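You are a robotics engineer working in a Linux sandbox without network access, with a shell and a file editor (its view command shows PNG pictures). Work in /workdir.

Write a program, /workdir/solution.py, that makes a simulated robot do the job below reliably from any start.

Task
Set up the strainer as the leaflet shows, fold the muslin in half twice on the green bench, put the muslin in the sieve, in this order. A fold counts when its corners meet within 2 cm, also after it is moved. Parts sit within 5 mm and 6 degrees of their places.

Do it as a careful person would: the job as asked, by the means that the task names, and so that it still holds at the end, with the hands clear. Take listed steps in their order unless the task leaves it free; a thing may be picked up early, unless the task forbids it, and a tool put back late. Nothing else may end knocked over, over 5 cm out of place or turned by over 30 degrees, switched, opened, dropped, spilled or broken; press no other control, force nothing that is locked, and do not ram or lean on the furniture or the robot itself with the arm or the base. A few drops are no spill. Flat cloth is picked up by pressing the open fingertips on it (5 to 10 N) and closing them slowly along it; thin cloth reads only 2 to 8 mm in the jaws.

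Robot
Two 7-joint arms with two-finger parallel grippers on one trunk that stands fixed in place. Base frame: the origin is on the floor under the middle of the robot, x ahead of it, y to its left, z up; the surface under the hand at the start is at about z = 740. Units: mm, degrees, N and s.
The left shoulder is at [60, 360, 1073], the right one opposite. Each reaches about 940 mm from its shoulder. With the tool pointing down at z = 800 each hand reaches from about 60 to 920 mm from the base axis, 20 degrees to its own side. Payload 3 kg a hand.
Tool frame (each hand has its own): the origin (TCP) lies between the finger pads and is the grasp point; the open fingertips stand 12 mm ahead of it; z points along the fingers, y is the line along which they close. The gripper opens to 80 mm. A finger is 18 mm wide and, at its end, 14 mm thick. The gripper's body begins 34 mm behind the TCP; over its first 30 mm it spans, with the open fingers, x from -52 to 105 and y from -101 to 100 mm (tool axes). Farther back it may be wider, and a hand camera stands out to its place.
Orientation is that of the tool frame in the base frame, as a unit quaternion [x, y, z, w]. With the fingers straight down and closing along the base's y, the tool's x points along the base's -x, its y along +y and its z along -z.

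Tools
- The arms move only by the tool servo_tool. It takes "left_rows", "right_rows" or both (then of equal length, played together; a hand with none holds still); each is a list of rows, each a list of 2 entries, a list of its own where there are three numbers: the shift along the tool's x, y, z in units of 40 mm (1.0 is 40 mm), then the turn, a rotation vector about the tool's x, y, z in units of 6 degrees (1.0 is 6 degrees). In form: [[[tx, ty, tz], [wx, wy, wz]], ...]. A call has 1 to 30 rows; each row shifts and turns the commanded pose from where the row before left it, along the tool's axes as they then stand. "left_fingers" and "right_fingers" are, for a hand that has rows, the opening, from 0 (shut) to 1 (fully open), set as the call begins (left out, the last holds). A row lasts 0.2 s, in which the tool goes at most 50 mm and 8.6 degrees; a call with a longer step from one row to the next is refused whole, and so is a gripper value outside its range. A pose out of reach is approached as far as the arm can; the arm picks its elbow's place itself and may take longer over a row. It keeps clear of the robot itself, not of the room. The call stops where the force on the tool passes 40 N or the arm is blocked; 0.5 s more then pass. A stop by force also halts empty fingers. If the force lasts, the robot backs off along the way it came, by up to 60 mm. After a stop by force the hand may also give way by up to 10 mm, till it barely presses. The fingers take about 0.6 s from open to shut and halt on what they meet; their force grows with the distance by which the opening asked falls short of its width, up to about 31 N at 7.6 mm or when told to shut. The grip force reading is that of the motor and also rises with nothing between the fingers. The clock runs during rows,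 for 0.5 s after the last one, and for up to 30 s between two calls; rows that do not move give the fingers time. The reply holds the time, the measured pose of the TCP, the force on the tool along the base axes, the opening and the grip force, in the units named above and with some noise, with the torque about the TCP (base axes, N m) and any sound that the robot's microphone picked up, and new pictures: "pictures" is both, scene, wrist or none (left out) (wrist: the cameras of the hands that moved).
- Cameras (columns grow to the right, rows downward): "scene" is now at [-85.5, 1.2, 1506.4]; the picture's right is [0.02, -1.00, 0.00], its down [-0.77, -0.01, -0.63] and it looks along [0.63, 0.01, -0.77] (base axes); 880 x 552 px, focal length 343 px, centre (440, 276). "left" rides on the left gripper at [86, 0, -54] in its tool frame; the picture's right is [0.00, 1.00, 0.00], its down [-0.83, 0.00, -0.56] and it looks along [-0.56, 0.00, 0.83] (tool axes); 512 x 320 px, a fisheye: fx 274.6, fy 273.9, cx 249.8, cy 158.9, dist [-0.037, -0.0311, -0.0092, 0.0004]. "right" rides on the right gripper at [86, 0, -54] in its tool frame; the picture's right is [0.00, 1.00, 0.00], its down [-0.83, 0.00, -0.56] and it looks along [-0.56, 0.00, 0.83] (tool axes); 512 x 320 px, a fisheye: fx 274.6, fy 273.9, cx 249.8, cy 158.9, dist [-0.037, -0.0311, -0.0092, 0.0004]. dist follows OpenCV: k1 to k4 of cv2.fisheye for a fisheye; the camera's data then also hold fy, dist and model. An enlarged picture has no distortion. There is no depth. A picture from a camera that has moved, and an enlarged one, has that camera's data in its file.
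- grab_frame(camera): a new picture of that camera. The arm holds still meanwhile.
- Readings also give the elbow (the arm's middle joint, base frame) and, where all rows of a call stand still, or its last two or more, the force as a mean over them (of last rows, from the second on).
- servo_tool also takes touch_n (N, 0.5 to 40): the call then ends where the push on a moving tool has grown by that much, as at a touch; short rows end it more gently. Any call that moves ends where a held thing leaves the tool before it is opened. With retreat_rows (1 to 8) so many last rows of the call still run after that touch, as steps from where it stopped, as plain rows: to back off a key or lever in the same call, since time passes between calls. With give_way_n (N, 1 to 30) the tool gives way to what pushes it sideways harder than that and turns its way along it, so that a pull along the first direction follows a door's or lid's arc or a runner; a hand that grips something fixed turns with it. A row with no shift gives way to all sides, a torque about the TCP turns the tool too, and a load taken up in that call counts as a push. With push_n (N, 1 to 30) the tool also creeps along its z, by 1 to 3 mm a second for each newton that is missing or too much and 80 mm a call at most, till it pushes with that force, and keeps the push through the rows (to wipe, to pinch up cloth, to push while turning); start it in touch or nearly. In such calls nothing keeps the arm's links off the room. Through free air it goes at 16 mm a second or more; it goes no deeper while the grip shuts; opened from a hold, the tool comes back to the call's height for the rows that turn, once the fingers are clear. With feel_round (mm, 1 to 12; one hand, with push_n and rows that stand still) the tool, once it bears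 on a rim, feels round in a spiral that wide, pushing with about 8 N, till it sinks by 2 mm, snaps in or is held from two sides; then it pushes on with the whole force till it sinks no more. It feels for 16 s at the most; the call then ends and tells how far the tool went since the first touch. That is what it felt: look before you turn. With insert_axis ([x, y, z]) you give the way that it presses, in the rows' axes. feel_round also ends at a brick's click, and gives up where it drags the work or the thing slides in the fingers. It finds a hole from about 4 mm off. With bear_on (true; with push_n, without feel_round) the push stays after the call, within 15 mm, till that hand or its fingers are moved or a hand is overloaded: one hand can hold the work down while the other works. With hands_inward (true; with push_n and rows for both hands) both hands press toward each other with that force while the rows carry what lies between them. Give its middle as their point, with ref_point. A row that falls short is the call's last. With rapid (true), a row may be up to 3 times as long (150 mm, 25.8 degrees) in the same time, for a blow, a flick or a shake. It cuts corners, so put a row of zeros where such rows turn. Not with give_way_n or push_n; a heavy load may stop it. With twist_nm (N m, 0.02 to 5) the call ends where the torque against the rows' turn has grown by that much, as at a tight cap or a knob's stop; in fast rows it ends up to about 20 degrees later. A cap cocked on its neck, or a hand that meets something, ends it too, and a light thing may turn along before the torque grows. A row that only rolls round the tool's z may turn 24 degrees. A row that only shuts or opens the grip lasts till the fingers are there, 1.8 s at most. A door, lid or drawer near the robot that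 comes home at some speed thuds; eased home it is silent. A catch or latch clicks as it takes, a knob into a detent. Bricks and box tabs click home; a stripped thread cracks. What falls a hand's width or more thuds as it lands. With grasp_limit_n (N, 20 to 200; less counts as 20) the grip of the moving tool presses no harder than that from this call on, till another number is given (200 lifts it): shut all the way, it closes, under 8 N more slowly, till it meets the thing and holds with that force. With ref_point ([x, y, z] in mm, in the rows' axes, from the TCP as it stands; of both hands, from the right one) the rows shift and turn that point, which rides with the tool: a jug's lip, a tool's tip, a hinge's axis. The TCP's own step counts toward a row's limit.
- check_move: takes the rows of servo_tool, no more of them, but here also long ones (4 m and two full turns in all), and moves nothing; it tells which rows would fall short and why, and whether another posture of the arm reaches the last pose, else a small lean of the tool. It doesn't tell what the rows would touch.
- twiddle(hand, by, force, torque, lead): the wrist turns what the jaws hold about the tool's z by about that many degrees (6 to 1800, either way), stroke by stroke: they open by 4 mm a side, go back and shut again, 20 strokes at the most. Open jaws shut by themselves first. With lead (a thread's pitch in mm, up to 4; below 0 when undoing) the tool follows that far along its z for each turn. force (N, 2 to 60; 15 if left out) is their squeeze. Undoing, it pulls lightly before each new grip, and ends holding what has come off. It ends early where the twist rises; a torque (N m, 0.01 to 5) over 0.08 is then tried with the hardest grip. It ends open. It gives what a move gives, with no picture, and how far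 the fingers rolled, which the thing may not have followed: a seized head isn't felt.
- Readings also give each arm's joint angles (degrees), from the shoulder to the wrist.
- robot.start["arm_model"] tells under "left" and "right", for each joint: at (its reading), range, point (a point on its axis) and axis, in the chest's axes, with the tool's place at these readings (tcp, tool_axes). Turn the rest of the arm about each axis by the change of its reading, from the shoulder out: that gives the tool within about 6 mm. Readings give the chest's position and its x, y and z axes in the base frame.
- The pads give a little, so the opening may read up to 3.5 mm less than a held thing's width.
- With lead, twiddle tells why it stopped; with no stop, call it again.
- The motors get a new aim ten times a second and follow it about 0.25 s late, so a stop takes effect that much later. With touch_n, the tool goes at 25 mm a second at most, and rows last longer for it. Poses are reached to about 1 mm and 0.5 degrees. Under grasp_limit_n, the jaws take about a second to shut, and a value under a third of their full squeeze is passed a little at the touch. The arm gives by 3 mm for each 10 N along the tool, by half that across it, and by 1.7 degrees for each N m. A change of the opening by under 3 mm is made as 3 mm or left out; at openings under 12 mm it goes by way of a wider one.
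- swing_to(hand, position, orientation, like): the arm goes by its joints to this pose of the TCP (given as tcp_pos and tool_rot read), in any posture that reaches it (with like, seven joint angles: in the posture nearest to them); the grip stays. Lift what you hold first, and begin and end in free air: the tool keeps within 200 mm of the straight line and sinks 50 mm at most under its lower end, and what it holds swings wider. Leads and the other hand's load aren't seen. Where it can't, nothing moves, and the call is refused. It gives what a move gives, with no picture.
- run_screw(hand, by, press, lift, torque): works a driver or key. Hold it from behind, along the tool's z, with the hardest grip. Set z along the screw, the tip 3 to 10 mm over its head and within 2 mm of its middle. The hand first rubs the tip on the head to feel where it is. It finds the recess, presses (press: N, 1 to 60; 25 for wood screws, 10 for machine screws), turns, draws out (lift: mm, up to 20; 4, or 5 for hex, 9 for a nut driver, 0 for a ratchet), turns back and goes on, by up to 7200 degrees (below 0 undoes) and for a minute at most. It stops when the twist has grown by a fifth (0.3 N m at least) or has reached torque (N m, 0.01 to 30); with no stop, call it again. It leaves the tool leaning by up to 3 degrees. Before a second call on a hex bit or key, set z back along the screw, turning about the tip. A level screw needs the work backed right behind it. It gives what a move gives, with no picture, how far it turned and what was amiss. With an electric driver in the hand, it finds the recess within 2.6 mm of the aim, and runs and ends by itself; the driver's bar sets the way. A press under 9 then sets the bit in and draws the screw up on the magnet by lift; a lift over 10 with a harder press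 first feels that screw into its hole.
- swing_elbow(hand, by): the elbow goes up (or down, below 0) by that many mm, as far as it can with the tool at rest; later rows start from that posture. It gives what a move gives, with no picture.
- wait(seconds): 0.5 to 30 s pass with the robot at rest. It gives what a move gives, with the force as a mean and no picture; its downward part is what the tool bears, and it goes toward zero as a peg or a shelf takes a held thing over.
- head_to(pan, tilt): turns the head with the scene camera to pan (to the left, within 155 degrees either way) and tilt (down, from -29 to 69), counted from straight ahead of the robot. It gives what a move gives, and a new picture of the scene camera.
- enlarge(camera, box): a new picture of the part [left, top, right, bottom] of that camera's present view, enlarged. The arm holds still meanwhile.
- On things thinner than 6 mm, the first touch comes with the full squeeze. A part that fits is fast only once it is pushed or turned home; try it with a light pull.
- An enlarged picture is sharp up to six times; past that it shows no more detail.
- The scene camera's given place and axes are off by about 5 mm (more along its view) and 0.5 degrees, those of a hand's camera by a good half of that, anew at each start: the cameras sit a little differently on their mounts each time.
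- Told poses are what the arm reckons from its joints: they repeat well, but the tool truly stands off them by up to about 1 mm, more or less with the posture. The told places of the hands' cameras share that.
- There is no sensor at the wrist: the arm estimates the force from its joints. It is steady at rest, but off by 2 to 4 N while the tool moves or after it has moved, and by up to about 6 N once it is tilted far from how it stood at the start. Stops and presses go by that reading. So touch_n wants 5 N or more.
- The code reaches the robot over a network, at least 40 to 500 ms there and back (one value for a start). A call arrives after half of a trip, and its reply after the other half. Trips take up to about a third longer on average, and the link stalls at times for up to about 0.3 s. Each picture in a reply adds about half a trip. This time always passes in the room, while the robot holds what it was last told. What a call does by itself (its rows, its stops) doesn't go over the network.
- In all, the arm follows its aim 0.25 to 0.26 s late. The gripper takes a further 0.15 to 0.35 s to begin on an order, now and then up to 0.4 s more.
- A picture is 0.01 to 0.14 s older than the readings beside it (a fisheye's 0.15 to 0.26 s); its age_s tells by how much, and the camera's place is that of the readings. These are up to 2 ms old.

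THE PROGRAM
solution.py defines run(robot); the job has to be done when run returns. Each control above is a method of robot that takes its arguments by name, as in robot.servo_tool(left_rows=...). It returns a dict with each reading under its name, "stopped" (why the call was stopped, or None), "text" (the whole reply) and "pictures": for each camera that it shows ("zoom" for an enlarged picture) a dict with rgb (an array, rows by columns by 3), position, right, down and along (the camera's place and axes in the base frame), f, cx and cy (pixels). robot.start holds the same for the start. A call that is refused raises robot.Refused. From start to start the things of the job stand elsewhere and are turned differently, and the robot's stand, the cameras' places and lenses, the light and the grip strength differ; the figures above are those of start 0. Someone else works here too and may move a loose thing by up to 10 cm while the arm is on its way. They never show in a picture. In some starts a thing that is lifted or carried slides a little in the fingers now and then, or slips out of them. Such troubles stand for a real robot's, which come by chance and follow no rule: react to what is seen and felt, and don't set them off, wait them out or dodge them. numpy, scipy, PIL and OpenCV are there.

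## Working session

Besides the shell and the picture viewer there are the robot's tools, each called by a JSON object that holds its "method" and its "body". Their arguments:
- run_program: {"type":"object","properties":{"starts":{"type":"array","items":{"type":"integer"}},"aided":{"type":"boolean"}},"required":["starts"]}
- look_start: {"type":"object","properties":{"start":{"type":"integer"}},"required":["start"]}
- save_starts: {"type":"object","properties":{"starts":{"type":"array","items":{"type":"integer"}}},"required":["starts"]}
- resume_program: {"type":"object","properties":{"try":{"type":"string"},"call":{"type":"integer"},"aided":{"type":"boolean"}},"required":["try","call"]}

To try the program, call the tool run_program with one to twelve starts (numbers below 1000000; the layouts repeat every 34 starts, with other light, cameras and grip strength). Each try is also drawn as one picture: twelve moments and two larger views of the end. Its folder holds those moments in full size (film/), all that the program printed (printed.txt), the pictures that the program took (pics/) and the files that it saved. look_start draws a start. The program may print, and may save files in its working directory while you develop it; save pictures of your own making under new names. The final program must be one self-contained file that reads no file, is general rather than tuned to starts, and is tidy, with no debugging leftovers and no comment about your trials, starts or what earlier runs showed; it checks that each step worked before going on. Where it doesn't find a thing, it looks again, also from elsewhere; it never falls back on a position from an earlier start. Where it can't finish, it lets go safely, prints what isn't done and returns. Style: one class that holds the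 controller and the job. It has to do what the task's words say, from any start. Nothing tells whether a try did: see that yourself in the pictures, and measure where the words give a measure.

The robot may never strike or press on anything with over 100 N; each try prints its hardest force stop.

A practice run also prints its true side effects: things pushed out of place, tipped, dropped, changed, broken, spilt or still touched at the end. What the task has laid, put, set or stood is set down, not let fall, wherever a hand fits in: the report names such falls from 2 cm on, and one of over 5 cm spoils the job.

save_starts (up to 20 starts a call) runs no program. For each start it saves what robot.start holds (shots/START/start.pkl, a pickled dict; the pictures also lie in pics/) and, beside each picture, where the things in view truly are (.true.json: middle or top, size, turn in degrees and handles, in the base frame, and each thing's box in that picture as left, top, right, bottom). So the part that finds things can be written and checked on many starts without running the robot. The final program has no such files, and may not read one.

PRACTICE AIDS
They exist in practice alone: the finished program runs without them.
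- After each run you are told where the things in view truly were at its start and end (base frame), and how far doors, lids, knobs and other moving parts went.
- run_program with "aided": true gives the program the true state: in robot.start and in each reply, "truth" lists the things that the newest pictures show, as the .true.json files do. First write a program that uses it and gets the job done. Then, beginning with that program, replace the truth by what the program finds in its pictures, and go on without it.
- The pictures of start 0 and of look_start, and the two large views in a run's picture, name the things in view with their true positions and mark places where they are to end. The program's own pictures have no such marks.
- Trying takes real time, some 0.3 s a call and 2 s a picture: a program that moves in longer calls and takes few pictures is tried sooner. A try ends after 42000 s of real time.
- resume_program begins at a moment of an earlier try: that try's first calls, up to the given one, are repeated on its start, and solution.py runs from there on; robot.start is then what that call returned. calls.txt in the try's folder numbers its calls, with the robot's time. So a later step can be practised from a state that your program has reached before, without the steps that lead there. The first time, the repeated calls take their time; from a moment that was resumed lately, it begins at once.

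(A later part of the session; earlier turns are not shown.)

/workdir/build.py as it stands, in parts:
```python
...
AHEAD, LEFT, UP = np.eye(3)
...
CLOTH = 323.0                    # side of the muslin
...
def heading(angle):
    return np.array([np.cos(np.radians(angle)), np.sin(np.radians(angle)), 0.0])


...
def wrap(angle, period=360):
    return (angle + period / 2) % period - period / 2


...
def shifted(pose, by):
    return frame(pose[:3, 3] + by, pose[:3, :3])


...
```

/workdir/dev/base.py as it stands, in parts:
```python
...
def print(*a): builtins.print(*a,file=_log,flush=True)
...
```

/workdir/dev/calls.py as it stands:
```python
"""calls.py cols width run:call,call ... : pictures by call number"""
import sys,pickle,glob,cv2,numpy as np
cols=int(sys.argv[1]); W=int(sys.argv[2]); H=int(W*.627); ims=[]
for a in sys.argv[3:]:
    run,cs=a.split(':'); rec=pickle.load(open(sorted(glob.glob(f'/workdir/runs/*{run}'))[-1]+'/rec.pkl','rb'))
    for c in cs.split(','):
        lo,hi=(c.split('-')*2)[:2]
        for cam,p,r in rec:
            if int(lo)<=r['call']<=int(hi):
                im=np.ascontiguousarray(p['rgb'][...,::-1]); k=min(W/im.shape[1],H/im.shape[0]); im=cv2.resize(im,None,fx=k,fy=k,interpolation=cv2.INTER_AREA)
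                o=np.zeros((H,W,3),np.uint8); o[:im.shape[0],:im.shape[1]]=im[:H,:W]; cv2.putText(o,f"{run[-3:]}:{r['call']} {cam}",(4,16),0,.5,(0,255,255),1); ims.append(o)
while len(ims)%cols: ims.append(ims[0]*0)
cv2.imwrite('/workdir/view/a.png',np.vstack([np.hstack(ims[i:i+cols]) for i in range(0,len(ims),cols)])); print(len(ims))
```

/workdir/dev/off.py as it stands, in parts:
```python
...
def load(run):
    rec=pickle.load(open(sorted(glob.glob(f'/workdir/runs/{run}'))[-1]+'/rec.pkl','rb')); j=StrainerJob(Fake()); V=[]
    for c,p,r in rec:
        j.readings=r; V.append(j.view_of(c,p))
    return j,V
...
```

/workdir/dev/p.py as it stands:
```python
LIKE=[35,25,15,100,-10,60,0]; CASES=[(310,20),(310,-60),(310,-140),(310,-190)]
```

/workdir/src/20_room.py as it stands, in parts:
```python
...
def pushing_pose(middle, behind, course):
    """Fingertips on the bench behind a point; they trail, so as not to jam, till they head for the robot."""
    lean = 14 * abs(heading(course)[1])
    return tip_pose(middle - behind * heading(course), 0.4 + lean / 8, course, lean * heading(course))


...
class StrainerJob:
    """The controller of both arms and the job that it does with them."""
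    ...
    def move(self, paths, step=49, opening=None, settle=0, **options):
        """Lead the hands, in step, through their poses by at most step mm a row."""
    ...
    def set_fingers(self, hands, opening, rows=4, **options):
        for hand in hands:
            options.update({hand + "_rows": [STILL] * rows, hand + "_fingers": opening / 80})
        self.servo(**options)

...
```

```bash
cd /workdir && grep -n -i "stop" runs/130_start5128/log.txt | head -20; ls runs/130_start5128 | head; cat dev/b.sh; cat src/10_head.py
```

```text
30:[216 377s] STOP stopped in row 23 (left hand): the force on the tool passed its limit at 40 N (the readings are from after the stop); th
31:[216 382s] PRINT Setback: stopped in row 23 (left hand): the force on the tool passed its limit at 40 N (the readings are from after the stop); the commanded pose is now the measured one
calls.txt
film
film.png
log.txt
pics
printed.txt
rec.pkl
solution.py
state.pkl
#!/bin/bash
# build: b.sh [dev parts...]; no argument = clean program
cd /workdir; cat src/*.py > build.py; cp build.py solution.py
if [ $# -gt 0 ]; then cat dev/wrap.py >> solution.py; for p in "$@"; do cat dev/$p.py >> solution.py; done; fi
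python3 -m py_compile solution.py
python3 dev/lint.py
"""Set up the strainer, fold the muslin in half twice and lay it in the sieve.

Lengths are in mm and angles in degrees; poses are 4 x 4 matrices in the base frame.
"""
from contextlib import suppress
from functools import partial
from itertools import chain, cycle, islice, product

import cv2
import numpy as np
from scipy import ndimage
from scipy.spatial.transform import Rotation

HANDS = ("left", "right")
SIDE = {"left": 1, "right": -1}
BENCH = 740.0
AHEAD, LEFT, UP = np.eye(3)
TIP = 12.0                       # from the TCP to the fingertips
STILL = [[0, 0, 0], [0, 0, 0]]

# Colours, and their tints (log R/G, log B/G) counted from the tint of the bench.
GREEN, CREAM, WOOD, OTHER, UNSEEN = range(5)
TINTS = np.float32([[0, 0], [0.30, 0.06], [0.27, 0.2], [0.47, -0.17], [-0.3, 0.5]])
TINT_COLOURS = np.uint8([GREEN, CREAM, CREAM, WOOD, OTHER])

NOTCHES = (-75.0, 0.0, 75.0)
RIM = 75.0                       # height of the tub
BAR = 18.0                       # width and height of a bearer's bar
BLOCK = 38.0                     # height of its end blocks
BEVEL = 0.35                     # wooden edges are rounded
NOTCH_FLOOR = 65.0
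MESH = 4.0                       # from the sieve's foot to its mesh
CLOTH = 323.0                    # side of the muslin
OPEN, STRIP, PACKET = (CLOTH, CLOTH), (CLOTH, CLOTH / 2), (CLOTH / 2, CLOTH / 2)
LAYER = 0.75                     # the least that each of its layers reads in the jaws
OVERHANG = 22.0                  # by which it is laid over the bench's edge to be gripped
END_GRIP = 54.0                  # from the doubled muslin's corners to where it is folded over
CORNER_GRIP = 30.0               # from the folded muslin's corners to where it is carried
HANG = 37.0                      # roll of the hand at which it then hangs flat
SQUARE = np.array([[-1, 1, 0], [-1, -1, 0], [1, -1, 0], [1, 1, 0]]) / 2


# ---------------------------------------------------------------- geometry

def unit(vector):
    vector = np.asarray(vector, float)
    return vector / np.maximum(np.linalg.norm(vector, axis=-1, keepdims=True), 1e-9)


def heading(angle):
    return np.array([np.cos(np.radians(angle)), np.sin(np.radians(angle)), 0.0])


def bearing(vector):
    return np.degrees(np.arctan2(vector[1], vector[0]))


def wrap(angle, period=360):
    return (angle + period / 2) % period - period / 2


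def level(point, z=BENCH):
    return np.array([point[0], point[1], z], float)


def span(a, b):
    """Distance between two points as seen from above."""
    return float(np.hypot(a[0] - b[0], a[1] - b[1]))


def turn(vector):
    return Rotation.from_rotvec(vector, degrees=True).as_matrix()


def turn_vector(matrix):
    return Rotation.from_matrix(matrix[:3, :3]).as_rotvec(degrees=True)


def frame(position, axes=np.eye(3)):
    pose = np.eye(4)
    pose[:3, :3], pose[:3, 3] = axes, position
    return pose


def shifted(pose, by):
    return frame(pose[:3, 3] + by, pose[:3, :3])


def at_height(pose, z):
    return frame(level(pose[:3, 3], z), pose[:3, :3])


def place(pose, points):
    return np.asarray(points, float) @ pose[:3, :3].T + pose[:3, 3]


def relative(base, pose):
    return np.linalg.inv(base) @ pose


def between(a, b, share):
    axes = a[:3, :3] @ turn(turn_vector(relative(a, b)) * share)
    return frame(a[:3, 3] + (b[:3, 3] - a[:3, 3]) * share, axes)


def rows_through(poses):
    return [[(change[:3, 3] / 40).tolist(), (turn_vector(change) / 6).tolist()]
            for change in map(relative, poses, poses[1:])]


def tool_pose(position, yaw=0.0, lean=(0, 0, 0)):
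    """Fingers down, camera behind the heading yaw, wrist tipped toward lean by its length."""
    return frame(position, turn(np.cross(UP, lean)) @ turn(UP * yaw) @ np.diag([-1.0, 1, -1]))


def tool_yaw(pose):
    return bearing(np.cross(pose[:3, 1], UP) - pose[:3, 0])


def shoulder(hand):
    return np.array([60.0, 360.0 * SIDE[hand], 1073.0])


def lattice(xs, ys, zs, pitch=12):
    axes = [np.linspace(a, b, int(np.ceil(abs(b - a) / pitch)) + 1) for a, b in (xs, ys, zs)]
    return np.array(list(product(*axes)))


def first_hits(origin, rays, boxes):
    """Distance along each ray to each box, infinite where it misses."""
    with np.errstate(divide="ignore", invalid="ignore"):
        ends = (boxes - origin) / rays[:, None, None]
    enter, leave = ends.min(2).max(2), ends.max(2).min(2)
    return np.where((enter < leave) & (enter > 0), enter, np.inf)


# ---------------------------------------------------------------- shapes of the parts

def corners_of(boxes):
    """Boxes given as (x0, x1, y0, y1, z0, z1), as pairs of a low and a high corner."""
    return np.sort(np.reshape(np.array(boxes, float), (-1, 3, 2))).transpose(0, 2, 1)


def solid(name, colour, boxes, lining=()):
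    """A union of boxes with points along its convex edges; a pale lining only hides things."""
    tones = np.array([colour] * len(boxes) + [CREAM] * len(lining))
    boxes = corners_of(boxes)
    edges = []
    for box, axis, i, j in product(boxes, range(3), (0, 1), (0, 1)):
        u, v = (axis + 1) % 3, (axis + 2) % 3
        count = int(np.ptp(box[:, axis]) / 7) + 3
        for share in (np.arange(count) + 0.5) / count:
            point = box[0] + share * (box[1] - box[0])
            point[u], point[v] = box[i, u], box[j, v]
            edges.append((point, np.eye(3)[u] * (2 * i - 1), np.eye(3)[v] * (2 * j - 1)))
    edges = np.array(edges)
    for a, b in ((1, 1), (1, -1), (-1, 1)):
        probe = (edges[:, 0] + 0.2 * (a * edges[:, 1] + b * edges[:, 2]))[:, None]
        edges = edges[~((probe >= boxes[:, 0]) & (probe <= boxes[:, 1])).all(2).any(1)]
    if colour == WOOD:
        edges[:, 0] -= BEVEL * (edges[:, 1] + edges[:, 2])
    low, high = boxes[:, 0].min(0), boxes[:, 1].max(0)
    return {"name": name, "colour": colour, "boxes": np.vstack([boxes, corners_of(lining)]),
            "tones": tones, "edges": edges, "rest": BENCH - low[2], "period": 90,
            "underside": lattice((low[0], high[0]), (low[1], high[1]), (low[2], low[2]))}


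def cheapest(plans, limit=np.inf):
    return sorted((plan for plan in plans if plan["cost"] < limit), key=lambda plan: plan["cost"])


def grips_at(spots, rolls):
    """Ways to grip a part, the best first: the tool in the part's frame as it comes and as it holds.

    Jaws that come rolled, to keep clear of something, turn the part square to them as they shut.
    Only grips marked exact are good for fitting the part.
    """
    grips = []
    for (spot, cost, exact), (roll, rise) in product(spots, rolls):
        back = frame([0, 0, -rise])
        grips.append({"come": tool_pose(spot, 0, (0, roll, 0)) @ back, "hold": tool_pose(spot) @ back,
                      "cost": cost + abs(roll) / 8 + rise / 8, "exact": exact, "roll": roll})
    return cheapest(grips)


def tub_shape(half=120.0, wall=4.0, notch=20.0):
    cuts = [-half] + [y + s * notch / 2 for y in NOTCHES for s in (-1, 1)] + [half]
    boxes = [(-half, half, -half, half, 0, wall)]
    for s in (-1, 1):
        across = (s * (half - wall), s * half)
        boxes += [(-half, half, *across, 0, RIM), (*across, -half, half, 0, NOTCH_FLOOR)]
        boxes += [(*across, a, b, NOTCH_FLOOR, RIM) for a, b in zip(cuts[::2], cuts[1::2])]
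    return solid("tub", CREAM, boxes)


def bearer_shape(wide, high, half=139.5):
    bar = (-BAR / 2, BAR / 2)
    blocks = [(s * (half - BAR), s * half, -wide / 2, wide / 2, -high / 2, high / 2) for s in (-1, 1)]
    standing = high > wide
    spots = [((-x, 0, 0), abs(x - 62) / 40, standing and x in (62, 75))
             for x in (62, 75, 30, 0, 100, -40, -80)]
    if standing:
        spots += [((x, 0, 14), 4, False) for x in (-130, 130)]
        rolls = [(0, 0), (0, 4), (12, 4), (-12, 4), (18, 4), (-18, 4), (24, 6), (-24, 6)]
    else:
        rolls = [(0, 6), (12, 10), (-12, 10), (20, 12), (-20, 12)]
    return dict(solid("bearer", WOOD, [(BAR - half, half - BAR, *bar, *bar)] + blocks),
                period=180, width=BAR, play=4.8 if standing else 0, grips=grips_at(spots, rolls))


def sieve_shape(half=118.0, wall=9.0, height=36.0):
    boxes = []
    for s in (-1, 1):
        across = (s * (half - wall), s * half)
        boxes += [(-half, half, *across, 0, height), (*across, -half, half, 0, height)]
    mesh = (wall - half, half - wall, wall - half, half - wall, 0, MESH)
    spots = [((x, s * (half - wall / 2), 21), abs(x) / 15, x == 0) for x in (0, 50, -50) for s in (1, -1)]
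    return dict(solid("sieve", WOOD, boxes, [mesh]), width=wall, play=2.4, grips=grips_at(spots, [(0, 0)]))


def hand_shape(opening):
    """What the fingers hide from their own camera."""
    boxes = []
    for s in (-1, 1):
        boxes += [(-12, 12, s * (opening / 2 - 1), s * (opening / 2 + 22), -40, TIP + 3),
                  (-18, 18, s * (opening / 2 + 5), s * (opening / 2 + 60), -60, -5)]
    return {"boxes": corners_of(boxes), "tones": np.full(len(boxes), OTHER)}


# The origin lies in the middle of the foot; that of a bearer in the middle of its bar.
TUB, SIEVE = tub_shape(), sieve_shape()
BEARER, TOPPLED = bearer_shape(BAR, BLOCK), bearer_shape(BLOCK, BAR)

# How far a pose may be off (shift, turn): resting flat, free, in the jaws, on a camera's mount.
FLAT = np.array([30, 30, 0.05, 0.01, 0.01, 10.0])
FREE = np.array([30, 30, 15, 6, 6, 10.0])
HELD = np.array([20, 0.7, 8, 1.5, 6, 0.4])
MOUNT = {"scene": np.array([5, 5, 9, 0.5, 0.5, 0.5]),
         "left": np.array([3, 3, 5, 0.3, 0.3, 0.3]),
         "right": np.array([3, 3, 5, 0.3, 0.3, 0.3])}


def part(shape, pose, freedom=FLAT):
    return {"shape": shape, "pose": pose, "freedom": freedom, "match": 0.0}


# ---------------------------------------------------------------- pictures

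def camera_pose(view):
    return view["told"] @ frame(view["mount"][:3], turn(view["mount"][3:]))


def project(view, points):
    """Pixel columns and rows of base-frame points; -1 for those out of sight."""
    x, y, z = np.moveaxis(place(np.linalg.inv(camera_pose(view)), points), -1, 0)
    radius = np.hypot(x, y) + 1e-9
    angle = np.arctan2(radius, z)
    if view.get("dist") is None:
        scale, seen = 1 / np.maximum(z, 1e-3), z > 0
    else:
        scale = angle * np.polyval([*view["dist"][::-1], 1], angle ** 2) / radius
        seen = angle < 0.95
    return (np.where(seen, view["cx"] + view["f"] * scale * x, -1),
            np.where(seen, view["cy"] + view.get("fy", view["f"]) * scale * y, -1))


def colours_at(view, points):
    column, row = project(view, points)
    return ndimage.map_coordinates(view["colours"], [row, column], order=0, cval=UNSEEN)


def rgb_at(view, points):
    column, row = project(view, points)
    return cv2.remap(view["smooth"], np.float32(column), np.float32(row), cv2.INTER_LINEAR)


def ground_grid(low, high, cell, z=BENCH):
    """Points of a level rectangle: the first index runs along x, the second along y."""
    x, y = np.mgrid[low[0]:high[0]:cell, low[1]:high[1]:cell]
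    return np.dstack([x, y, np.full(x.shape, z)])


def cast(view, points, things):
    """Distance from the camera to the first of the things toward each point, and its colour."""
    eye = camera_pose(view)[:3, 3]
    rays = unit(points - eye)
    depth, colour = np.full(len(rays), np.inf), np.full(len(rays), GREEN)
    for thing in things:
        pose = thing["pose"]
        hits = first_hits(place(np.linalg.inv(pose), eye), rays @ pose[:3, :3],
                          thing["shape"]["boxes"])
        colour = np.where(hits.min(1) < depth, thing["shape"]["tones"][hits.argmin(1)], colour)
        depth = np.minimum(depth, hits.min(1))
    return depth, colour


def outline(view, thing, things):
    """Points where the thing should stand out from another colour, normals, size of a pixel."""
    pose, shape = thing["pose"], thing["shape"]
    points = place(pose, shape["edges"][:, 0])
    a, b = (shape["edges"][:, i] @ pose[:3, :3].T for i in (1, 2))
    sight = points - camera_pose(view)[:3, 3]
    normals = unit(np.cross(np.cross(a, b), sight))
    normals *= np.sign((normals * (a + b)).sum(1))[:, None]
    keep = ((a * sight).sum(1) * (b * sight).sum(1) < 0) & (colours_at(view, points) != UNSEEN)
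    points, normals, distance = points[keep], normals[keep], np.linalg.norm(sight[keep], axis=1)
    pixel = distance / view["f"]
    depth, behind = cast(view, points + (2.2 * pixel[:, None] + 0.7) * normals, things + view["hand"])
    keep = (depth > distance) & (behind != shape["colour"]) & (behind != OTHER)
    return points[keep], normals[keep], pixel[keep]


def filled(view, thing, others):
    """The share of the thing's visible surface that shows its colour."""
    edges = thing["shape"]["edges"]
    points = place(thing["pose"], edges[:, 0] - 4 * (edges[:, 1] + edges[:, 2]))
    in_front = cast(view, points, others)[0] > np.linalg.norm(points - camera_pose(view)[:3, 3], axis=1)
    colours = colours_at(view, points)[in_front]
    return ((colours == thing["shape"]["colour"]).sum() + 5) / ((colours != UNSEEN).sum() + 5)


def find_edges(view, colour, points, normals, reach):
    """How far along each normal the colour ends, and where it does end within the reach."""
    steps = np.linspace(-1.25, 1.25, 41)
    probes = points[:, None] + normals[:, None] * (reach[:, None] * steps)[..., None]
    colours = colours_at(view, probes)
    inside = (colours == colour) * 1.0 - ((colours != colour) & (colours != UNSEEN))
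    total = np.cumsum(inside, 1)
    change = (2 * total[:, 4:-4] - total[:, :-8] - total[:, 8:]) / 8
    best = np.argmax(change - 0.2 * np.abs(steps[4:-4]), 1)
    slope = (np.diff(rgb_at(view, probes), axis=1) ** 2).sum(2) ** 1.5 + 1e-6
    slope *= np.abs(np.arange(40) - 4 - best[:, None]) <= 7
    offset = slope @ (steps[1:] + steps[:-1]) / 2 / slope.sum(1) * reach
    return offset, change.max(1) > 0.7


def leverage(pose, points, normals):
    """How far the points go along their normals as the pose shifts and turns in its own axes."""
    moments = np.radians(np.cross(points - pose[:3, 3], normals))
    return np.hstack([normals @ pose[:3, :3], moments @ pose[:3, :3]])


def fit(views, movers, others=(), reaches=(16, 10, 6, 3, 3), cameras=()):
    """Move the parts, and the cameras named, till their outlines agree with the views.

    Each part's match becomes the share of the sighted points of its outline that were in place.
    """
    mounts = {view["camera"]: view["mount"] for view in views if view["camera"] in cameras}
    slack = np.concatenate([m["freedom"] for m in movers] + [MOUNT[name] for name in mounts])
    moved = np.concatenate([np.zeros(6 * len(movers)), *mounts.values()])
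    for reach in reaches:
        rows, offsets, noises = [np.zeros((0, len(slack)))], [[]], [[]]
        for index, thing in enumerate(movers):
            matched = [np.zeros(4)]
            for view in views:
                points, normals, pixel = outline(view, thing, [*movers, *others])
                if not len(points):
                    continue
                offset, found = find_edges(view, thing["shape"]["colour"], points, normals,
                                           np.maximum(reach, 4 * pixel))
                matched.append(found & (np.abs(offset) < np.maximum(2, 1.5 * pixel)))
                row = np.zeros((len(points), len(slack) // 6, 6))
                row[:, index] = leverage(thing["pose"], points, normals)
                if view["camera"] in mounts:
                    column = len(movers) + list(mounts).index(view["camera"])
                    row[:, column] = -leverage(camera_pose(view), points, normals)
                rows.append(row.reshape(len(points), -1)[found])
                offsets.append(offset[found])
                noises.append(np.hypot(0.2, 0.5 * pixel[found]))
            thing.update(match=np.concatenate(matched).mean(), sighted=sum(map(len, matched)))
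        rows, offsets, noises = np.vstack(rows), np.concatenate(offsets), np.concatenate(noises)
        step = np.zeros(len(slack))
        for scale in (reach, reach / 2, reach / 4, reach / 6, reach / 6):
            misfit = (offsets - rows @ step) / np.maximum(scale, 1.5 * noises)
            weighted = rows.T / (1 + misfit ** 2) / (3 * noises) ** 2
            step = np.linalg.solve(weighted @ rows + np.diag(slack ** -2.0),
                                   weighted @ offsets - moved / slack ** 2)
        moved += step
        steps = step.reshape(-1, 6)
        for thing, change in zip(movers, steps):
            thing["pose"] = thing["pose"] @ frame(change[:3], turn(change[3:]))
        for mount, change in zip(mounts.values(), steps[len(movers):]):
            mount += change


def likely_poses(view, shape, colours, area, known, count):
    """The poses on the bench at which the part's footprint is best filled by these colours."""
    cell = 4.0
    grid = ground_grid(*area, cell, shape["rest"])
    boxes = shape["boxes"][shape["tones"] == shape["colour"]]
    bottom, top = boxes[:, 0, 2].min(), BAR / 2 if shape is BEARER else boxes[:, 1, 2].max()
    mask = np.ones(grid.shape[:2], bool)
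    for height in (bottom + 8, top - 4):
        mask &= np.isin(colours_at(view, grid + UP * height), colours)
        mask[mask] = cast(view, grid[mask] + UP * height, known)[1] != shape["colour"]
    patch = ground_grid((-200, -200), (201, 201), cell, 0)[..., None, :]
    yaws = np.arange(0, shape["period"], 3)
    scores = []
    for yaw in yaws:
        local = (patch @ turn(UP * yaw))[..., :2]
        gap = np.maximum(boxes[:, 0, :2] - local, local - boxes[:, 1, :2]).max(-1).min(-1)
        core, band = gap <= 0, (gap > 8) & (gap < 22)
        scores.append(cv2.filter2D(np.float32(mask), -1, core / core.sum() - 0.7 * band / band.sum(),
                                   borderType=cv2.BORDER_CONSTANT))
    best, which = np.max(scores, 0), np.argmax(scores, 0)
    poses = []
    while len(poses) < count and best.max() > 0.3:
        spot = np.unravel_index(best.argmax(), best.shape)
        poses.append(frame(grid[spot], turn(UP * yaws[which[spot]])))
        local = np.abs(place(np.linalg.inv(poses[-1]), grid)[..., :2])
        best[(local < 1.5 * boxes[:, 1, :2].max(0) + 8).all(2)] = 0
    return poses


def stray_wood(views, spot, known, cell=5.0):
    """Clouds of points near a spot at which all views show wood that the known parts do not explain."""
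    grid = level(spot) + np.moveaxis(np.mgrid[-320:320:cell, -320:320:cell, 4:230:cell], 0, -1)
    kept = sum(colours_at(view, grid) == WOOD for view in views) >= 3
    points = grid[kept]
    votes = np.zeros(len(points))
    for view in views:
        depth, tone = cast(view, points, known + view["hand"])
        colours = colours_at(view, points)
        in_sight = (depth > np.linalg.norm(points - camera_pose(view)[:3, 3], axis=1)) & (colours != UNSEEN)
        votes += in_sight * np.where(colours == WOOD, tone != WOOD, -len(views))
    kept[kept] = votes >= 2
    pieces = ndimage.label(ndimage.binary_dilation(kept, iterations=3))[0][kept]
    clouds = [grid[kept][pieces == piece] for piece in np.unique(pieces)]
    return sorted((cloud for cloud in clouds if np.linalg.norm(np.ptp(cloud, axis=0)) > 150), key=len)[::-1]


def free_poses(shape, cloud):
    """Poses of a wooden part that are worth trying on a cloud of points."""
    axes = np.linalg.svd(cloud - cloud.mean(0), full_matrices=False)[2]
    if shape is SIEVE:
        normal = axes[2] * np.copysign(1, axes[2, 2])
        plane = np.transpose([axes[0], np.cross(normal, axes[0]), normal])
        trials = [min((plane @ turn(UP * yaw) for yaw in range(0, 90, 3)),
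                      key=lambda trial: np.ptp(np.percentile(cloud @ trial, [2, 98], axis=0), axis=0).sum())]
    else:
        across = unit(np.cross(UP, axes[0]))
        trials = [np.transpose([axes[0], across, np.cross(axes[0], across)]) @ turn(AHEAD * roll)
                  for roll in range(0, 180, 45)]
    for trial in trials:
        ends = np.percentile(cloud @ trial, [1, 99], axis=0)
        ends -= [shape["boxes"][:, 0].min(0), shape["boxes"][:, 1].max(0)]
        for offset in product(*[pair if np.ptp(pair) > 20 else [pair.mean()] for pair in ends.T]):
            yield frame(trial @ offset, trial)


def right_way_up(bearer):
    """The same bearer as a standing or a toppled one, whichever has its z axis most nearly up."""
    return max((dict(bearer, shape=shape, pose=bearer["pose"] @ frame(0, turn(AHEAD * 90 * k)))
                for k, shape in enumerate([BEARER, TOPPLED] * 2)), key=lambda option: option["pose"][2, 2])
```

```bash
cd /workdir && grep -n "def move" -A60 src/20_room.py | head -120; grep -n "def pushing_pose" -A10 src/*.py; grep -n "def tip_pose" -A12 src/*.py
```

```text
238:    def move(self, paths, step=49, opening=None, settle=0, **options):
239-        """Lead the hands, in step, through their poses by at most step mm a row."""
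240-        paths = {hand: [self.pose(hand), *np.reshape(path, (-1, 4, 4))]
241-                 for hand, path in paths.items()}
242-        rows = {hand: [] for hand in paths}
243-        for leg in range(1, max(map(len, paths.values()))):
244-            ends = {hand: (path + [path[-1]] * leg)[leg - 1:leg + 1] for hand, path in paths.items()}
245-            count = int(max(max(np.linalg.norm(b[:3, 3] - a[:3, 3]) / step,
246-                                np.linalg.norm(turn_vector(relative(a, b))) / 8.4)
247-                            for a, b in ends.values())) + 1
248-            for hand, (a, b) in ends.items():
249-                rows[hand] += [between(a, b, (i + 1) / count) for i in range(count)]
250-        rows = {hand: rows_through([paths[hand][0], *poses] + poses[-1:] * settle)
251-                for hand, poses in rows.items()}
252-        for first in range(0, max(map(len, rows.values())), 30):
253-            arguments = {hand + "_rows": rows[hand][first:first + 30] for hand in rows}
254-            if opening is not None and first == 0:
255-                arguments.update({hand + "_fingers": opening / 80 for hand in rows})
256-            if self.servo(**arguments, **options):
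257-                return True
258-        if any(span(path[-1][:3, 3], self.pose(hand)[:3, 3]) > 12 for hand, path in paths.items()):
259-            raise RuntimeError("an arm fell short of its goal")
260-        return False
261-
262-    def set_fingers(self, hands, opening, rows=4, **options):
263-        for hand in hands:
264-            options.update({hand + "_rows": [STILL] * rows, hand + "_fingers": opening / 80})
265-        self.servo(**options)
266-
267-    def shift(self, hands, by, **options):
268-        return self.move({hand: shifted(self.pose(hand), by) for hand in hands}, **options)
269-
270-    def route(self, hand, goal, heights, load=(), margin=40):
271-        """Poses that take a hand and the points of its load over everything, the lowest way."""
272-        points = np.vstack([BODY, fingertips(self.opening(hand)), np.reshape(load, (-1, 3))])
273-        routes = []
274-        for bow in (0, -70, 70, 140, 210) if len(load) else (0,):
275-            poses = sweep(hand, self.pose(hand), goal, bow, 32 if len(load) else 37)
276-            if bow > 0 and min(pose[0, 3] for pose in poses) < min(self.area[0, 0] + 70, poses[0][0, 3]):
277-                continue
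278-            levels = [pose[2, 3] + max(margin - headroom(heights, place(pose, points)), 0)
279-                      for pose in poses]
280-            levels = ndimage.maximum_filter1d(levels, 3)
281-            apart = np.abs(np.arange(len(poses)) - np.arange(len(poses))[:, None])
282-            levels = (levels - 30 * apart).max(1)
283-            routes.append((levels.max() + abs(bow) / 7, list(map(at_height, poses, levels))))
284-        return min(routes, key=lambda route: route[0])[1] + [goal]
285-
286-    def travel(self, goals, **options):
287-        heights = self.heights(24)
288-        goals = {hand: goal for hand, goal in goals.items()
289-                 if not np.allclose(place(goal, BODY), place(self.pose(hand), BODY), atol=3)
290-                 or options}
291-        if goals:
292-            self.move({hand: self.route(hand, goal, heights) for hand, goal in goals.items()},
293-                      **options)
294-
295-    def can_follow(self, hand, poses):
296-        """Whether the arm could go through these poses from where it is."""
297-        poses = [self.pose(hand), *poses]
298-        path = poses[:1] + [pose for a, b in zip(poses, poses[1:]) for pose in sweep(hand, a, b, 0, 220)[1:]]
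src/20_room.py:180:def pushing_pose(middle, behind, course):
src/20_room.py-181-    """Fingertips on the bench behind a point; they trail, so as not to jam, till they head for the robot."""
src/20_room.py-182-    lean = 14 * abs(heading(course)[1])
src/20_room.py-183-    return tip_pose(middle - behind * heading(course), 0.4 + lean / 8, course, lean * heading(course))
src/20_room.py-184-
src/20_room.py-185-
src/20_room.py-186-def hanging_pose(point, height, yaw, share, side, lean):
src/20_room.py-187-    """The hand on the packet's corner, from lying square to yaw (share 0) to hanging (share 1)."""
src/20_room.py-188-    yaw += side * share * HANG
src/20_room.py-189-    return tip_pose(point, height, yaw, share * HANG * heading(yaw) + lean)
src/20_room.py-190-
src/20_room.py:155:def tip_pose(point, height, yaw, lean=(0, 0, 0)):
src/20_room.py-156-    """A tool pose given by the place of the fingertips and their height over the bench."""
src/20_room.py-157-    return tool_pose(level(point, BENCH + height), yaw, lean) @ frame([0, 0, -TIP])
src/20_room.py-158-
src/20_room.py-159-
src/20_room.py-160-def hand_pair(back, middle, height, yaw=0.0, lean=0.0):
src/20_room.py-161-    """Both hands back to back at the ends of a crease, the left one toward the heading yaw.
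src/20_room.py-162-
src/20_room.py-163-    They lean back and to the left as given, the left one more where its reach calls for it.
src/20_room.py-164-    """
src/20_room.py-165-    arm = heading(yaw) * (CLOTH / 2 - 21)
src/20_room.py-166-    far = [tip_pose(middle + arm, height, yaw - 180, (-back, lean + more, 0)) for more in range(30)]
src/20_room.py-167-    return {"left": next((pose for pose in far if stretch_of("left", pose) < REACH - 3), far[-1]),
```

```bash
cd /workdir && cat dev/wrap.py | head -70; python3 - <<'E'
import pickle, numpy as np
for run,call in (('130_start5128',216),):
    rec=pickle.load(open(f'runs/{run}/rec.pkl','rb'))
    print(type(rec), len(rec))
    print(rec[0].keys() if isinstance(rec,list) and isinstance(rec[0],dict) else type(rec[0]) if isinstance(rec,list) else list(rec)[:5])
E
sed -n 20,45p runs/130_start5128/log.txt | cut -c1-260
```

```text
# ======== development wrapper ========
import builtins, pickle, time, traceback
np.set_printoptions(precision=1, suppress=True, linewidth=200)
_log = open('log.txt', 'a')
def log(*a): builtins.print(*a, file=_log, flush=True)
def desc(t):
    P = t['pose']; e = Rotation.from_matrix(P[:3, :3]).as_euler('ZYX', degrees=True)
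    return f"{P[:3,3]} {e} m{t['match']:.2f}"
def trace(j, save=True):
    """log the job's steps"""
    j.rec = []
    def hook(name, before=None, after=None):
        f = getattr(j, name)
        def g(*a, **k):
            if before: before(*a, **k)
            r = f(*a, **k)
            if after: after(r, *a, **k)
            return r
        setattr(j, name, g)
    j.hook = hook; j.calls = 0; j.truth = []
    class R:
        Refused = j.robot.Refused
        def __init__(s, r): s.r = r; s.start = r.start
        def __getattr__(s, n):
            def f(**k):
                j.calls += 1; r = getattr(s.r, n)(**k)
                if r.get('truth') and r.get('pictures'): j.truth = r['truth']['things'] if isinstance(r['truth'], dict) else r['truth']
                if r.get('stopped') and 'asked' not in r['stopped']: L('STOP', r['stopped'][:120])
                for key in r:
                    if not any(x in key for x in ('tcp_pos','tool_rot','ft_','opening','grip_force','joint','elbow','chest','head','truth','pictures','text','stopped','time_s','mean force','taken','stops so far','times;','allow a turn','every row','hardest press','would fall')): L('EXTRA', key, r[key])
                return r
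            return f
    j.robot = R(j.robot)
    def L(*a): log(f"[{j.calls} {j.readings['time_s']:.0f}s]", *a)
    j.L = L
    globals()['print'] = lambda *a: L('PRINT', *a)
    if save: hook('view_of', before=lambda c, p: j.rec.append((c, p, dict({k: v for k, v in j.readings.items() if k not in ('pictures', 'arm_model')}, call=j.calls, truth=j.truth))))
    hook('calibrate', after=lambda r, v: L('mounts', {k: m.round(2).tolist() for k, m in j.mounts.items()}, desc(j.tub)))
    hook('survey', after=lambda r: L('survey', *[f"{t['pose'][:3,3].round().astype(int)}{t['match']:.2f}" for t in j.things()]))
    hook('take', before=lambda p: L('take', p['hand'][0], p['thing']['shape']['name'], *p['thing']['pose'][:3, 3].round().astype(int), 'g', int(p['hold'][0, 3]), round(turn_vector(relative(p['hold'], p['come']))[0]), p['spot'][:2, 3] if 'spot' in p else ''))
    hook('lead', before=lambda p: L('tip up' if len(p['path'])>3 else 'slide', p['hand'], p['tool'][:3, 3], p['end'][:3, 3]))
    hook('nudge', before=lambda p: L('nudge', p['hand'], (p['end']-p['tool'])[:3,3]))
    hook('hunt', before=lambda v, s: L('hunt', *[x.round() for x in s]), after=lambda r, *a: L('  found', *[('TOPPLED ' if t['shape'] is TOPPLED else '') + desc(t) for t in [j.sieve, j.bearers[-1]]]))
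    def held(r, *a, **k):
        D = j.load['held'] @ j.load['hold']
        if np.abs(D[:3, 3]).max() > 3.5 or np.abs(turn_vector(D)).max() > 3 or j.load['thing']['match'] < .6: L('  held', D[:3, 3], turn_vector(D))
    hook('see_load', after=held)
    hook('rub_in', before=lambda g, s: L('  rub', s, relative(g, j.load['thing']['pose'])[:3, 3], turn_vector(relative(g, j.load['thing']['pose']))))
    hook('confirm_seat', after=lambda r, h, t, s, **k: (t is j.sieve or t.get('seat') is None or off_by(t, j.tub['pose'] @ s)>3) and L('  seated' if t.get('seat') is not None else '  NOT seated', desc(dict(t, pose=relative(j.tub['pose'] @ s, t['pose'])))))
    ms=misshape
    def ins(*a): globals()['misshape']=lambda c,s:(L('inspect',round(ms(c,s))),ms(c,s))[1]
    hook('inspect',before=ins)
    def cl(r):
        m = [t for t in j.truth if t['name'] == 'muslin' and 'own_corners' in t]
        I = lambda v: str(np.round(v).astype(int).tolist()).replace(' ', '')
        L('cloth', I(r[:, :2]), f"a{j.cloth['area'] / CLOTH ** 2:.2f} m{min(misshape(r,s) for s in (OPEN,STRIP,PACKET)):.0f} s{sticking_out(j.cloth['points'],r):.0f}", 'T ' + I(np.array(m[0]['own_corners']) - [0, 0, 740]) if m else '')
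    hook('see_cloth', after=cl)
    hook('lay_in_sieve', before=lambda r: L('  overhang', round(j.overhang(r[1]))))
    hook('raise_elbow', before=lambda h: L('  raise elbow', h, np.round(j.readings[h+'_joint angles'])))
    def posture(r, goals, o):
        for h in goals:
            q=np.round(j.readings[h+'_joint angles']).astype(int)
            if abs(q[2])>100 or abs(q[4])>75: L('  posture', h, j.pose(h)[:2,3].round(), q)
    hook('come_to_cloth', after=posture)
    hook('feel_front', after=lambda r: L('front', j.front, j.area[0, 0]))
    hook('feel_cloth', before=lambda hs, *a, **k: L('  jaws', [j.opening(h) for h in hs], *([np.round(j.readings['right_elbow'])] if j.readings['right_elbow'][0] < -50 else [])))
def dump(j):
    pickle.dump(j.rec, open('rec.pkl', 'wb'))
<class 'list'> 88
<class 'tuple'>
[158 255s] survey [ 747 -581  740]0.95 [ 747 -581  823]0.98 [ 791 -642  814]0.96 [ 703 -520  814]0.97 [ 747 -581  814]0.96
[159 255s] cloth [[384,198],[382,-116],[694,-128],[699,188]] a0.94 m10 s10 
[171 276s] survey [ 747 -581  740]0.94 [ 747 -581  823]0.98 [ 791 -642  814]0.96 [ 703 -520  814]0.97 [ 747 -581  814]0.96
[172 276s] cloth [[378,191],[388,-122],[701,-116],[696,200]] a0.95 m6 s10 
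[181 298s]   jaws [2.7, 2.0]
[189 321s] survey [ 747 -581  740]0.97 [ 747 -581  823]0.98 [ 791 -642  814]0.96 [ 703 -520  814]0.97 [ 747 -581  814]0.96
[190 321s] cloth [[358,114],[339,-42],[654,-45],[670,116]] a0.48 m14 s7 
[204 353s]   jaws [2.0]
[209 368s] survey [ 747 -581  740]0.95 [ 747 -581  823]0.98 [ 791 -642  814]0.96 [ 703 -520  814]0.97 [ 747 -581  814]0.96
[210 368s] cloth [[542,127],[508,-29],[658,-47],[686,108]] a0.24 m12 s9 
[216 377s] STOP stopped in row 23 (left hand): the force on the tool passed its limit at 40 N (the readings are from after the stop); th
[216 382s] PRINT Setback: stopped in row 23 (left hand): the force on the tool passed its limit at 40 N (the readings are from after the stop); the commanded pose is now the measured one
[219 389s] survey [ 747 -581  740]0.96 [ 747 -581  823]0.98 [ 791 -642  814]0.96 [ 703 -520  814]0.97 [ 747 -581  814]0.96
[220 389s] cloth [[564,104],[465,-33],[597,-110],[684,22]] a0.25 m10 s10 
[234 422s] survey [ 747 -581  740]0.94 [ 747 -581  823]0.98 [ 791 -642  814]0.96 [ 703 -520  814]0.97 [ 747 -581  814]0.96
[235 422s] cloth [[357,52],[330,-96],[484,-130],[524,25]] a0.26 m7 s7 
[235 422s]   overhang 26
[249 449s]   jaws [3.1]
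[252 460s]   jaws [3.1]
[261 485s] inspect 12
[264 490s] survey [ 747 -581  740]0.95 [ 747 -581  823]0.98 [ 791 -642  814]0.96 [ 703 -520  814]0.97 [ 747 -581  814]0.96
[264 490s] PRINT The job is done.
[265 490s] END
```

```bash
cd /workdir && python3 dev/calls.py 2 700 130_start5128:210,213,220 && ls runs/130_start5128/pics | tail -30 | tr '\n' ' '; ls runs | grep -E "5103|4105"
```

```text
4
245_zoom.json 245_zoom.png 249_left.json 249_left.png 255_zoom.json 255_zoom.png 256_zoom.json 256_zoom.png 260_left.json 260_left.png 265_zoom.json 265_zoom.png 267_zoom.json 267_zoom.png 272_zoom.json 272_zoom.png 273_zoom.json 273_zoom.png 276_right.json 276_right.png 297_right.json 297_right.png 299_right.json 299_right.png 301_right.json 301_right.png 304_zoom.json 304_zoom.png 305_zoom.json 305_zoom.png 122_start4105
127_start5103
128_start5103
```

View /workdir/view/a.png

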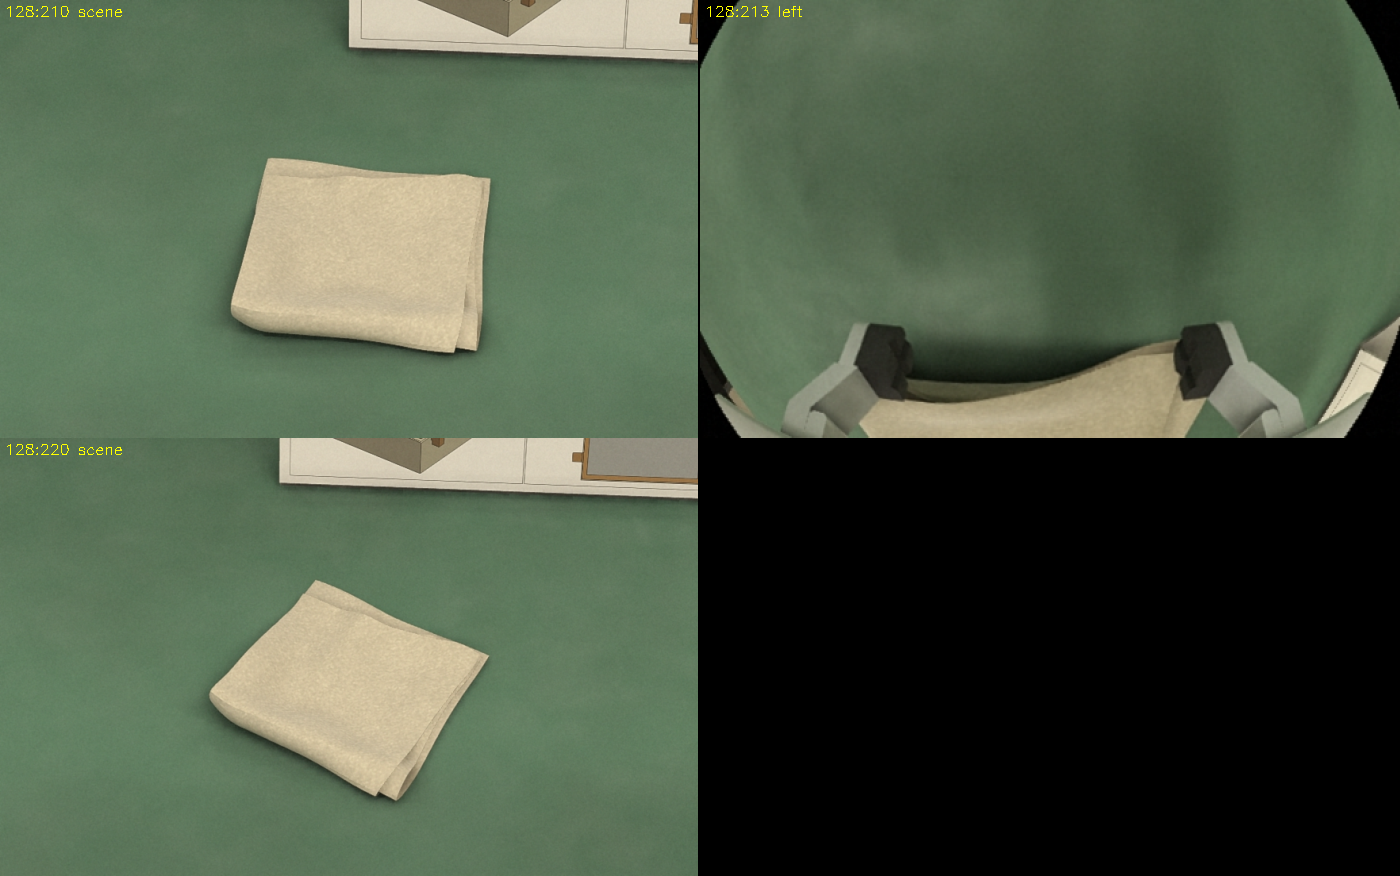

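```bash
cd /workdir && grep -h "STOP" runs/122_start4105/log.txt runs/127_start5103/log.txt | cut -c1-120; for r in 122_start4105 127_start5103; do grep -B1 -A3 "STOP.*left" runs/$r/log.txt | cut -c1-140; done; grep -n "def servo" -A22 src/20_room.py
```

```text
[122 208s] STOP stopped in row 1 (left hand): the held thing left the tool; the commanded pose is now the measured one
[142 245s] STOP stopped in row 5 (left hand): the held thing left the tool; the commanded pose is now the measured one
[301 558s] STOP stopped in row 12 (left hand): the force on the tool passed its limit at 40 N (the readings are from aft
[407 725s] STOP stopped in row 5 (left hand): the force on the tool passed its limit at 40 N (the readings are from afte
[112 193s] take l sieve 570 356 740 g 0 0 
[122 208s] STOP stopped in row 1 (left hand): the held thing left the tool; the commanded pose is now the measured one
[122 208s] PRINT Setback: stopped in row 1 (left hand): the held thing left the tool; the commanded pose is now the measured one
[125 214s] hunt [572. 355. 765.]
[131 228s]   found [571.3 355.5 740. ] [-165.7    0.    -0. ] m0.98 [ 539.6 -431.3  813.8] [-12.6   0.    0. ] m0.96
--
[132 228s] take l sieve 571 356 740 g 0 0 
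[142 245s] STOP stopped in row 5 (left hand): the held thing left the tool; the commanded pose is now the measured one
[142 247s] PRINT Setback: stopped in row 5 (left hand): the held thing left the tool; the commanded pose is now the measured one
[146 254s] hunt [569. 250. 793.]
[152 269s]   found [572.1 316.1 740. ] [14.7 -0.   0. ] m0.98 [ 539.6 -431.3  813.8] [-12.6   0.    0. ] m0.96
--
[295 547s] cloth [[430,142],[408,-17],[560,-22],[570,136]] a0.24 m14 s12 
[301 558s] STOP stopped in row 12 (left hand): the force on the tool passed its limit at 40 N (the readings are from after the stop); th
[301 561s] PRINT Setback: stopped in row 12 (left hand): the force on the tool passed its limit at 40 N (the readings are from after the sto
[304 568s] survey [ 556 -358  740]0.97 [ 556 -358  823]0.98 [ 572 -285  814]0.89 [ 556 -358  814]0.82 [ 539 -432  814]0.96
[305 568s] cloth [[432,135],[400,-21],[550,-38],[572,118]] a0.24 m13 s13 
[400 708s] cloth [[538,160],[510,7],[662,-8],[694,148]] a0.25 m10 s9 
[407 725s] STOP stopped in row 5 (left hand): the force on the tool passed its limit at 40 N (the readings are from after the stop); the
[407 727s] PRINT Setback: stopped in row 5 (left hand): the force on the tool passed its limit at 40 N (the readings are from after the stop
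[410 734s] survey [ 687 -314  740]0.97 [ 687 -314  823]0.94 [ 687 -389  814]0.95 [ 687 -239  814]0.96 [ 687 -314  814]0.96
[411 734s] cloth [[437,17],[540,-102],[670,-1],[581,116]] a0.26 m10 s13 
229:    def servo(self, **arguments):
230-        """One call of the arms. Tells whether it ended at a touch; any other stop is an error."""
231-        reply = self.robot.servo_tool(**arguments)
232-        self.readings.update(reply)
233-        touched = "touch_n" in arguments and "asked" in (reply["stopped"] or "")
234-        if reply["stopped"] and not touched:
235-            raise RuntimeError(reply["stopped"])
236-        return touched
237-
238-    def move(self, paths, step=49, opening=None, settle=0, **options):
239-        """Lead the hands, in step, through their poses by at most step mm a row."""
240-        paths = {hand: [self.pose(hand), *np.reshape(path, (-1, 4, 4))]
241-                 for hand, path in paths.items()}
242-        rows = {hand: [] for hand in paths}
243-        for leg in range(1, max(map(len, paths.values()))):
244-            ends = {hand: (path + [path[-1]] * leg)[leg - 1:leg + 1] for hand, path in paths.items()}
245-            count = int(max(max(np.linalg.norm(b[:3, 3] - a[:3, 3]) / step,
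246-                                np.linalg.norm(turn_vector(relative(a, b))) / 8.4)
247-                            for a, b in ends.values())) + 1
248-            for hand, (a, b) in ends.items():
249-                rows[hand] += [between(a, b, (i + 1) / count) for i in range(count)]
250-        rows = {hand: rows_through([paths[hand][0], *poses] + poses[-1:] * settle)
251-                for hand, poses in rows.items()}
```

```bash
cd /workdir && ls dev/*.py | tr '\n' ' '; cat dev/nop.py; cat dev/full.py; grep -n "def __init__" -A25 src/20_room.py
```

```text
dev/base.py dev/calls.py dev/col.py dev/e1.py dev/e10.py dev/e11.py dev/e12.py dev/e13.py dev/e14.py dev/e15.py dev/e16.py dev/e17.py dev/e18.py dev/e2.py dev/e3.py dev/e4.py dev/e5.py dev/e6.py dev/e7.py dev/e8.py dev/e9.py dev/ed.py dev/embed.py dev/expo.py dev/full.py dev/hs.py dev/ht.py dev/kin.py dev/last.py dev/lint.py dev/list.py dev/mc.py dev/mont.py dev/nop.py dev/nt.py dev/off.py dev/p.py dev/pk.py dev/pp.py dev/pq.py dev/q.py dev/r1.py dev/r10.py dev/r2.py dev/r3.py dev/r4.py dev/r5.py dev/r6.py dev/r7.py dev/r8.py dev/r9.py dev/rd.py dev/rows.py dev/rs.py dev/rubs.py dev/sheet.py dev/st.py dev/sv.py dev/t1.py dev/t2.py dev/t3.py dev/t4.py dev/t5.py dev/t6.py dev/t7.py dev/t8.py dev/tops.py dev/ways.py dev/wrap.py dev/x1.py dev/x2.py dev/x3.py dev/x4.py dev/x5.py dev/x6.py def run(robot):
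    print(robot.start['text'][:1500])
    robot.grab_frame(camera='right')
def run(robot):
    j=StrainerJob(robot); trace(j)
    try:
        j.run(); j.zoom_on(j.sieve['pose'][:3,3],170); j.L('END')
    except Exception: log(*[l for l in traceback.format_exc().splitlines() if "^" not in l][-3:])
    finally: dump(j)
201:    def __init__(self, robot):
202-        self.robot = robot
203-        self.mishaps = (RuntimeError, ValueError, IndexError, robot.Refused)
204-        self.readings = dict(robot.start)
205-        self.mounts = {camera: np.zeros(6) for camera in MOUNT}
206-        self.bench_tints = {}
207-        self.overview = None
208-        self.area = None
209-        self.front = None
210-        self.tub = self.sieve = None
211-        self.bearers = []
212-        self.cloth_map = self.tall_map = np.zeros(MAP.shape[:2], bool)
213-        self.cloth = None
214-        self.pulls = chain([(0, 1)], cycle([(3, 1), (0, 2)]))
215-        self.open_side = -90.0
216-        self.ledge = OVERHANG
217-        self.load = None
218-        self.grips_tried = []
219-
220-    # ------------------------------------------------------------ moving
221-
222-    def pose(self, hand):
223-        axes = Rotation.from_quat(self.readings[hand + "_tool_rot"]).as_matrix()
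224-        return frame(self.readings[hand + "_tcp_pos"], axes)
225-
226-    def opening(self, hand):
```

```bash
cd /workdir && cp -r src dev/src_bak7 && grep -n "front" runs/130_start5128/log.txt; cat > dev/x7.py <<'E'
def run(robot):
    j=StrainerJob(robot); j.front=FRONT
    middle=np.array([598.5,39.7,740.]); course=-90-9.0
    path=[pushing_pose(middle,104,course)]
    while path[-1][0, 3] > j.front + CLOTH / 2 - 12:
        path.append(pushing_pose(middle, CLOTH / 4, course))
        course += np.clip(wrap(177 - course), -2.5, 2.5)
        middle = middle + 5 * heading(course)
    s=j.servo
    def servo(**k):
        try: return s(**k)
        finally: print(j.readings['time_s'], j.readings['stopped'], j.readings['left_tcp_pos'], j.readings['left_ft_force'], [ (x,j.readings[x]) for x in j.readings if 'hardest' in x])
    j.servo=servo
    j.move({"left": shifted(path[0], UP * 3)}, step=12)
    j.set_fingers(["left"], 80, push_n=4)
    print(j.move({"left": path[::2] + path[-1:]}, step=4.5, push_n=4, touch_n=15))
    print(j.readings['text'][:1500])
E
F=$(grep "front" runs/130_start5128/log.txt | awk '{print $4}'); sed -i "s/FRONT/$F/" dev/x7.py; dev/b.sh x7
```

```text
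13:[117 179s] front 360.7 348.0
```

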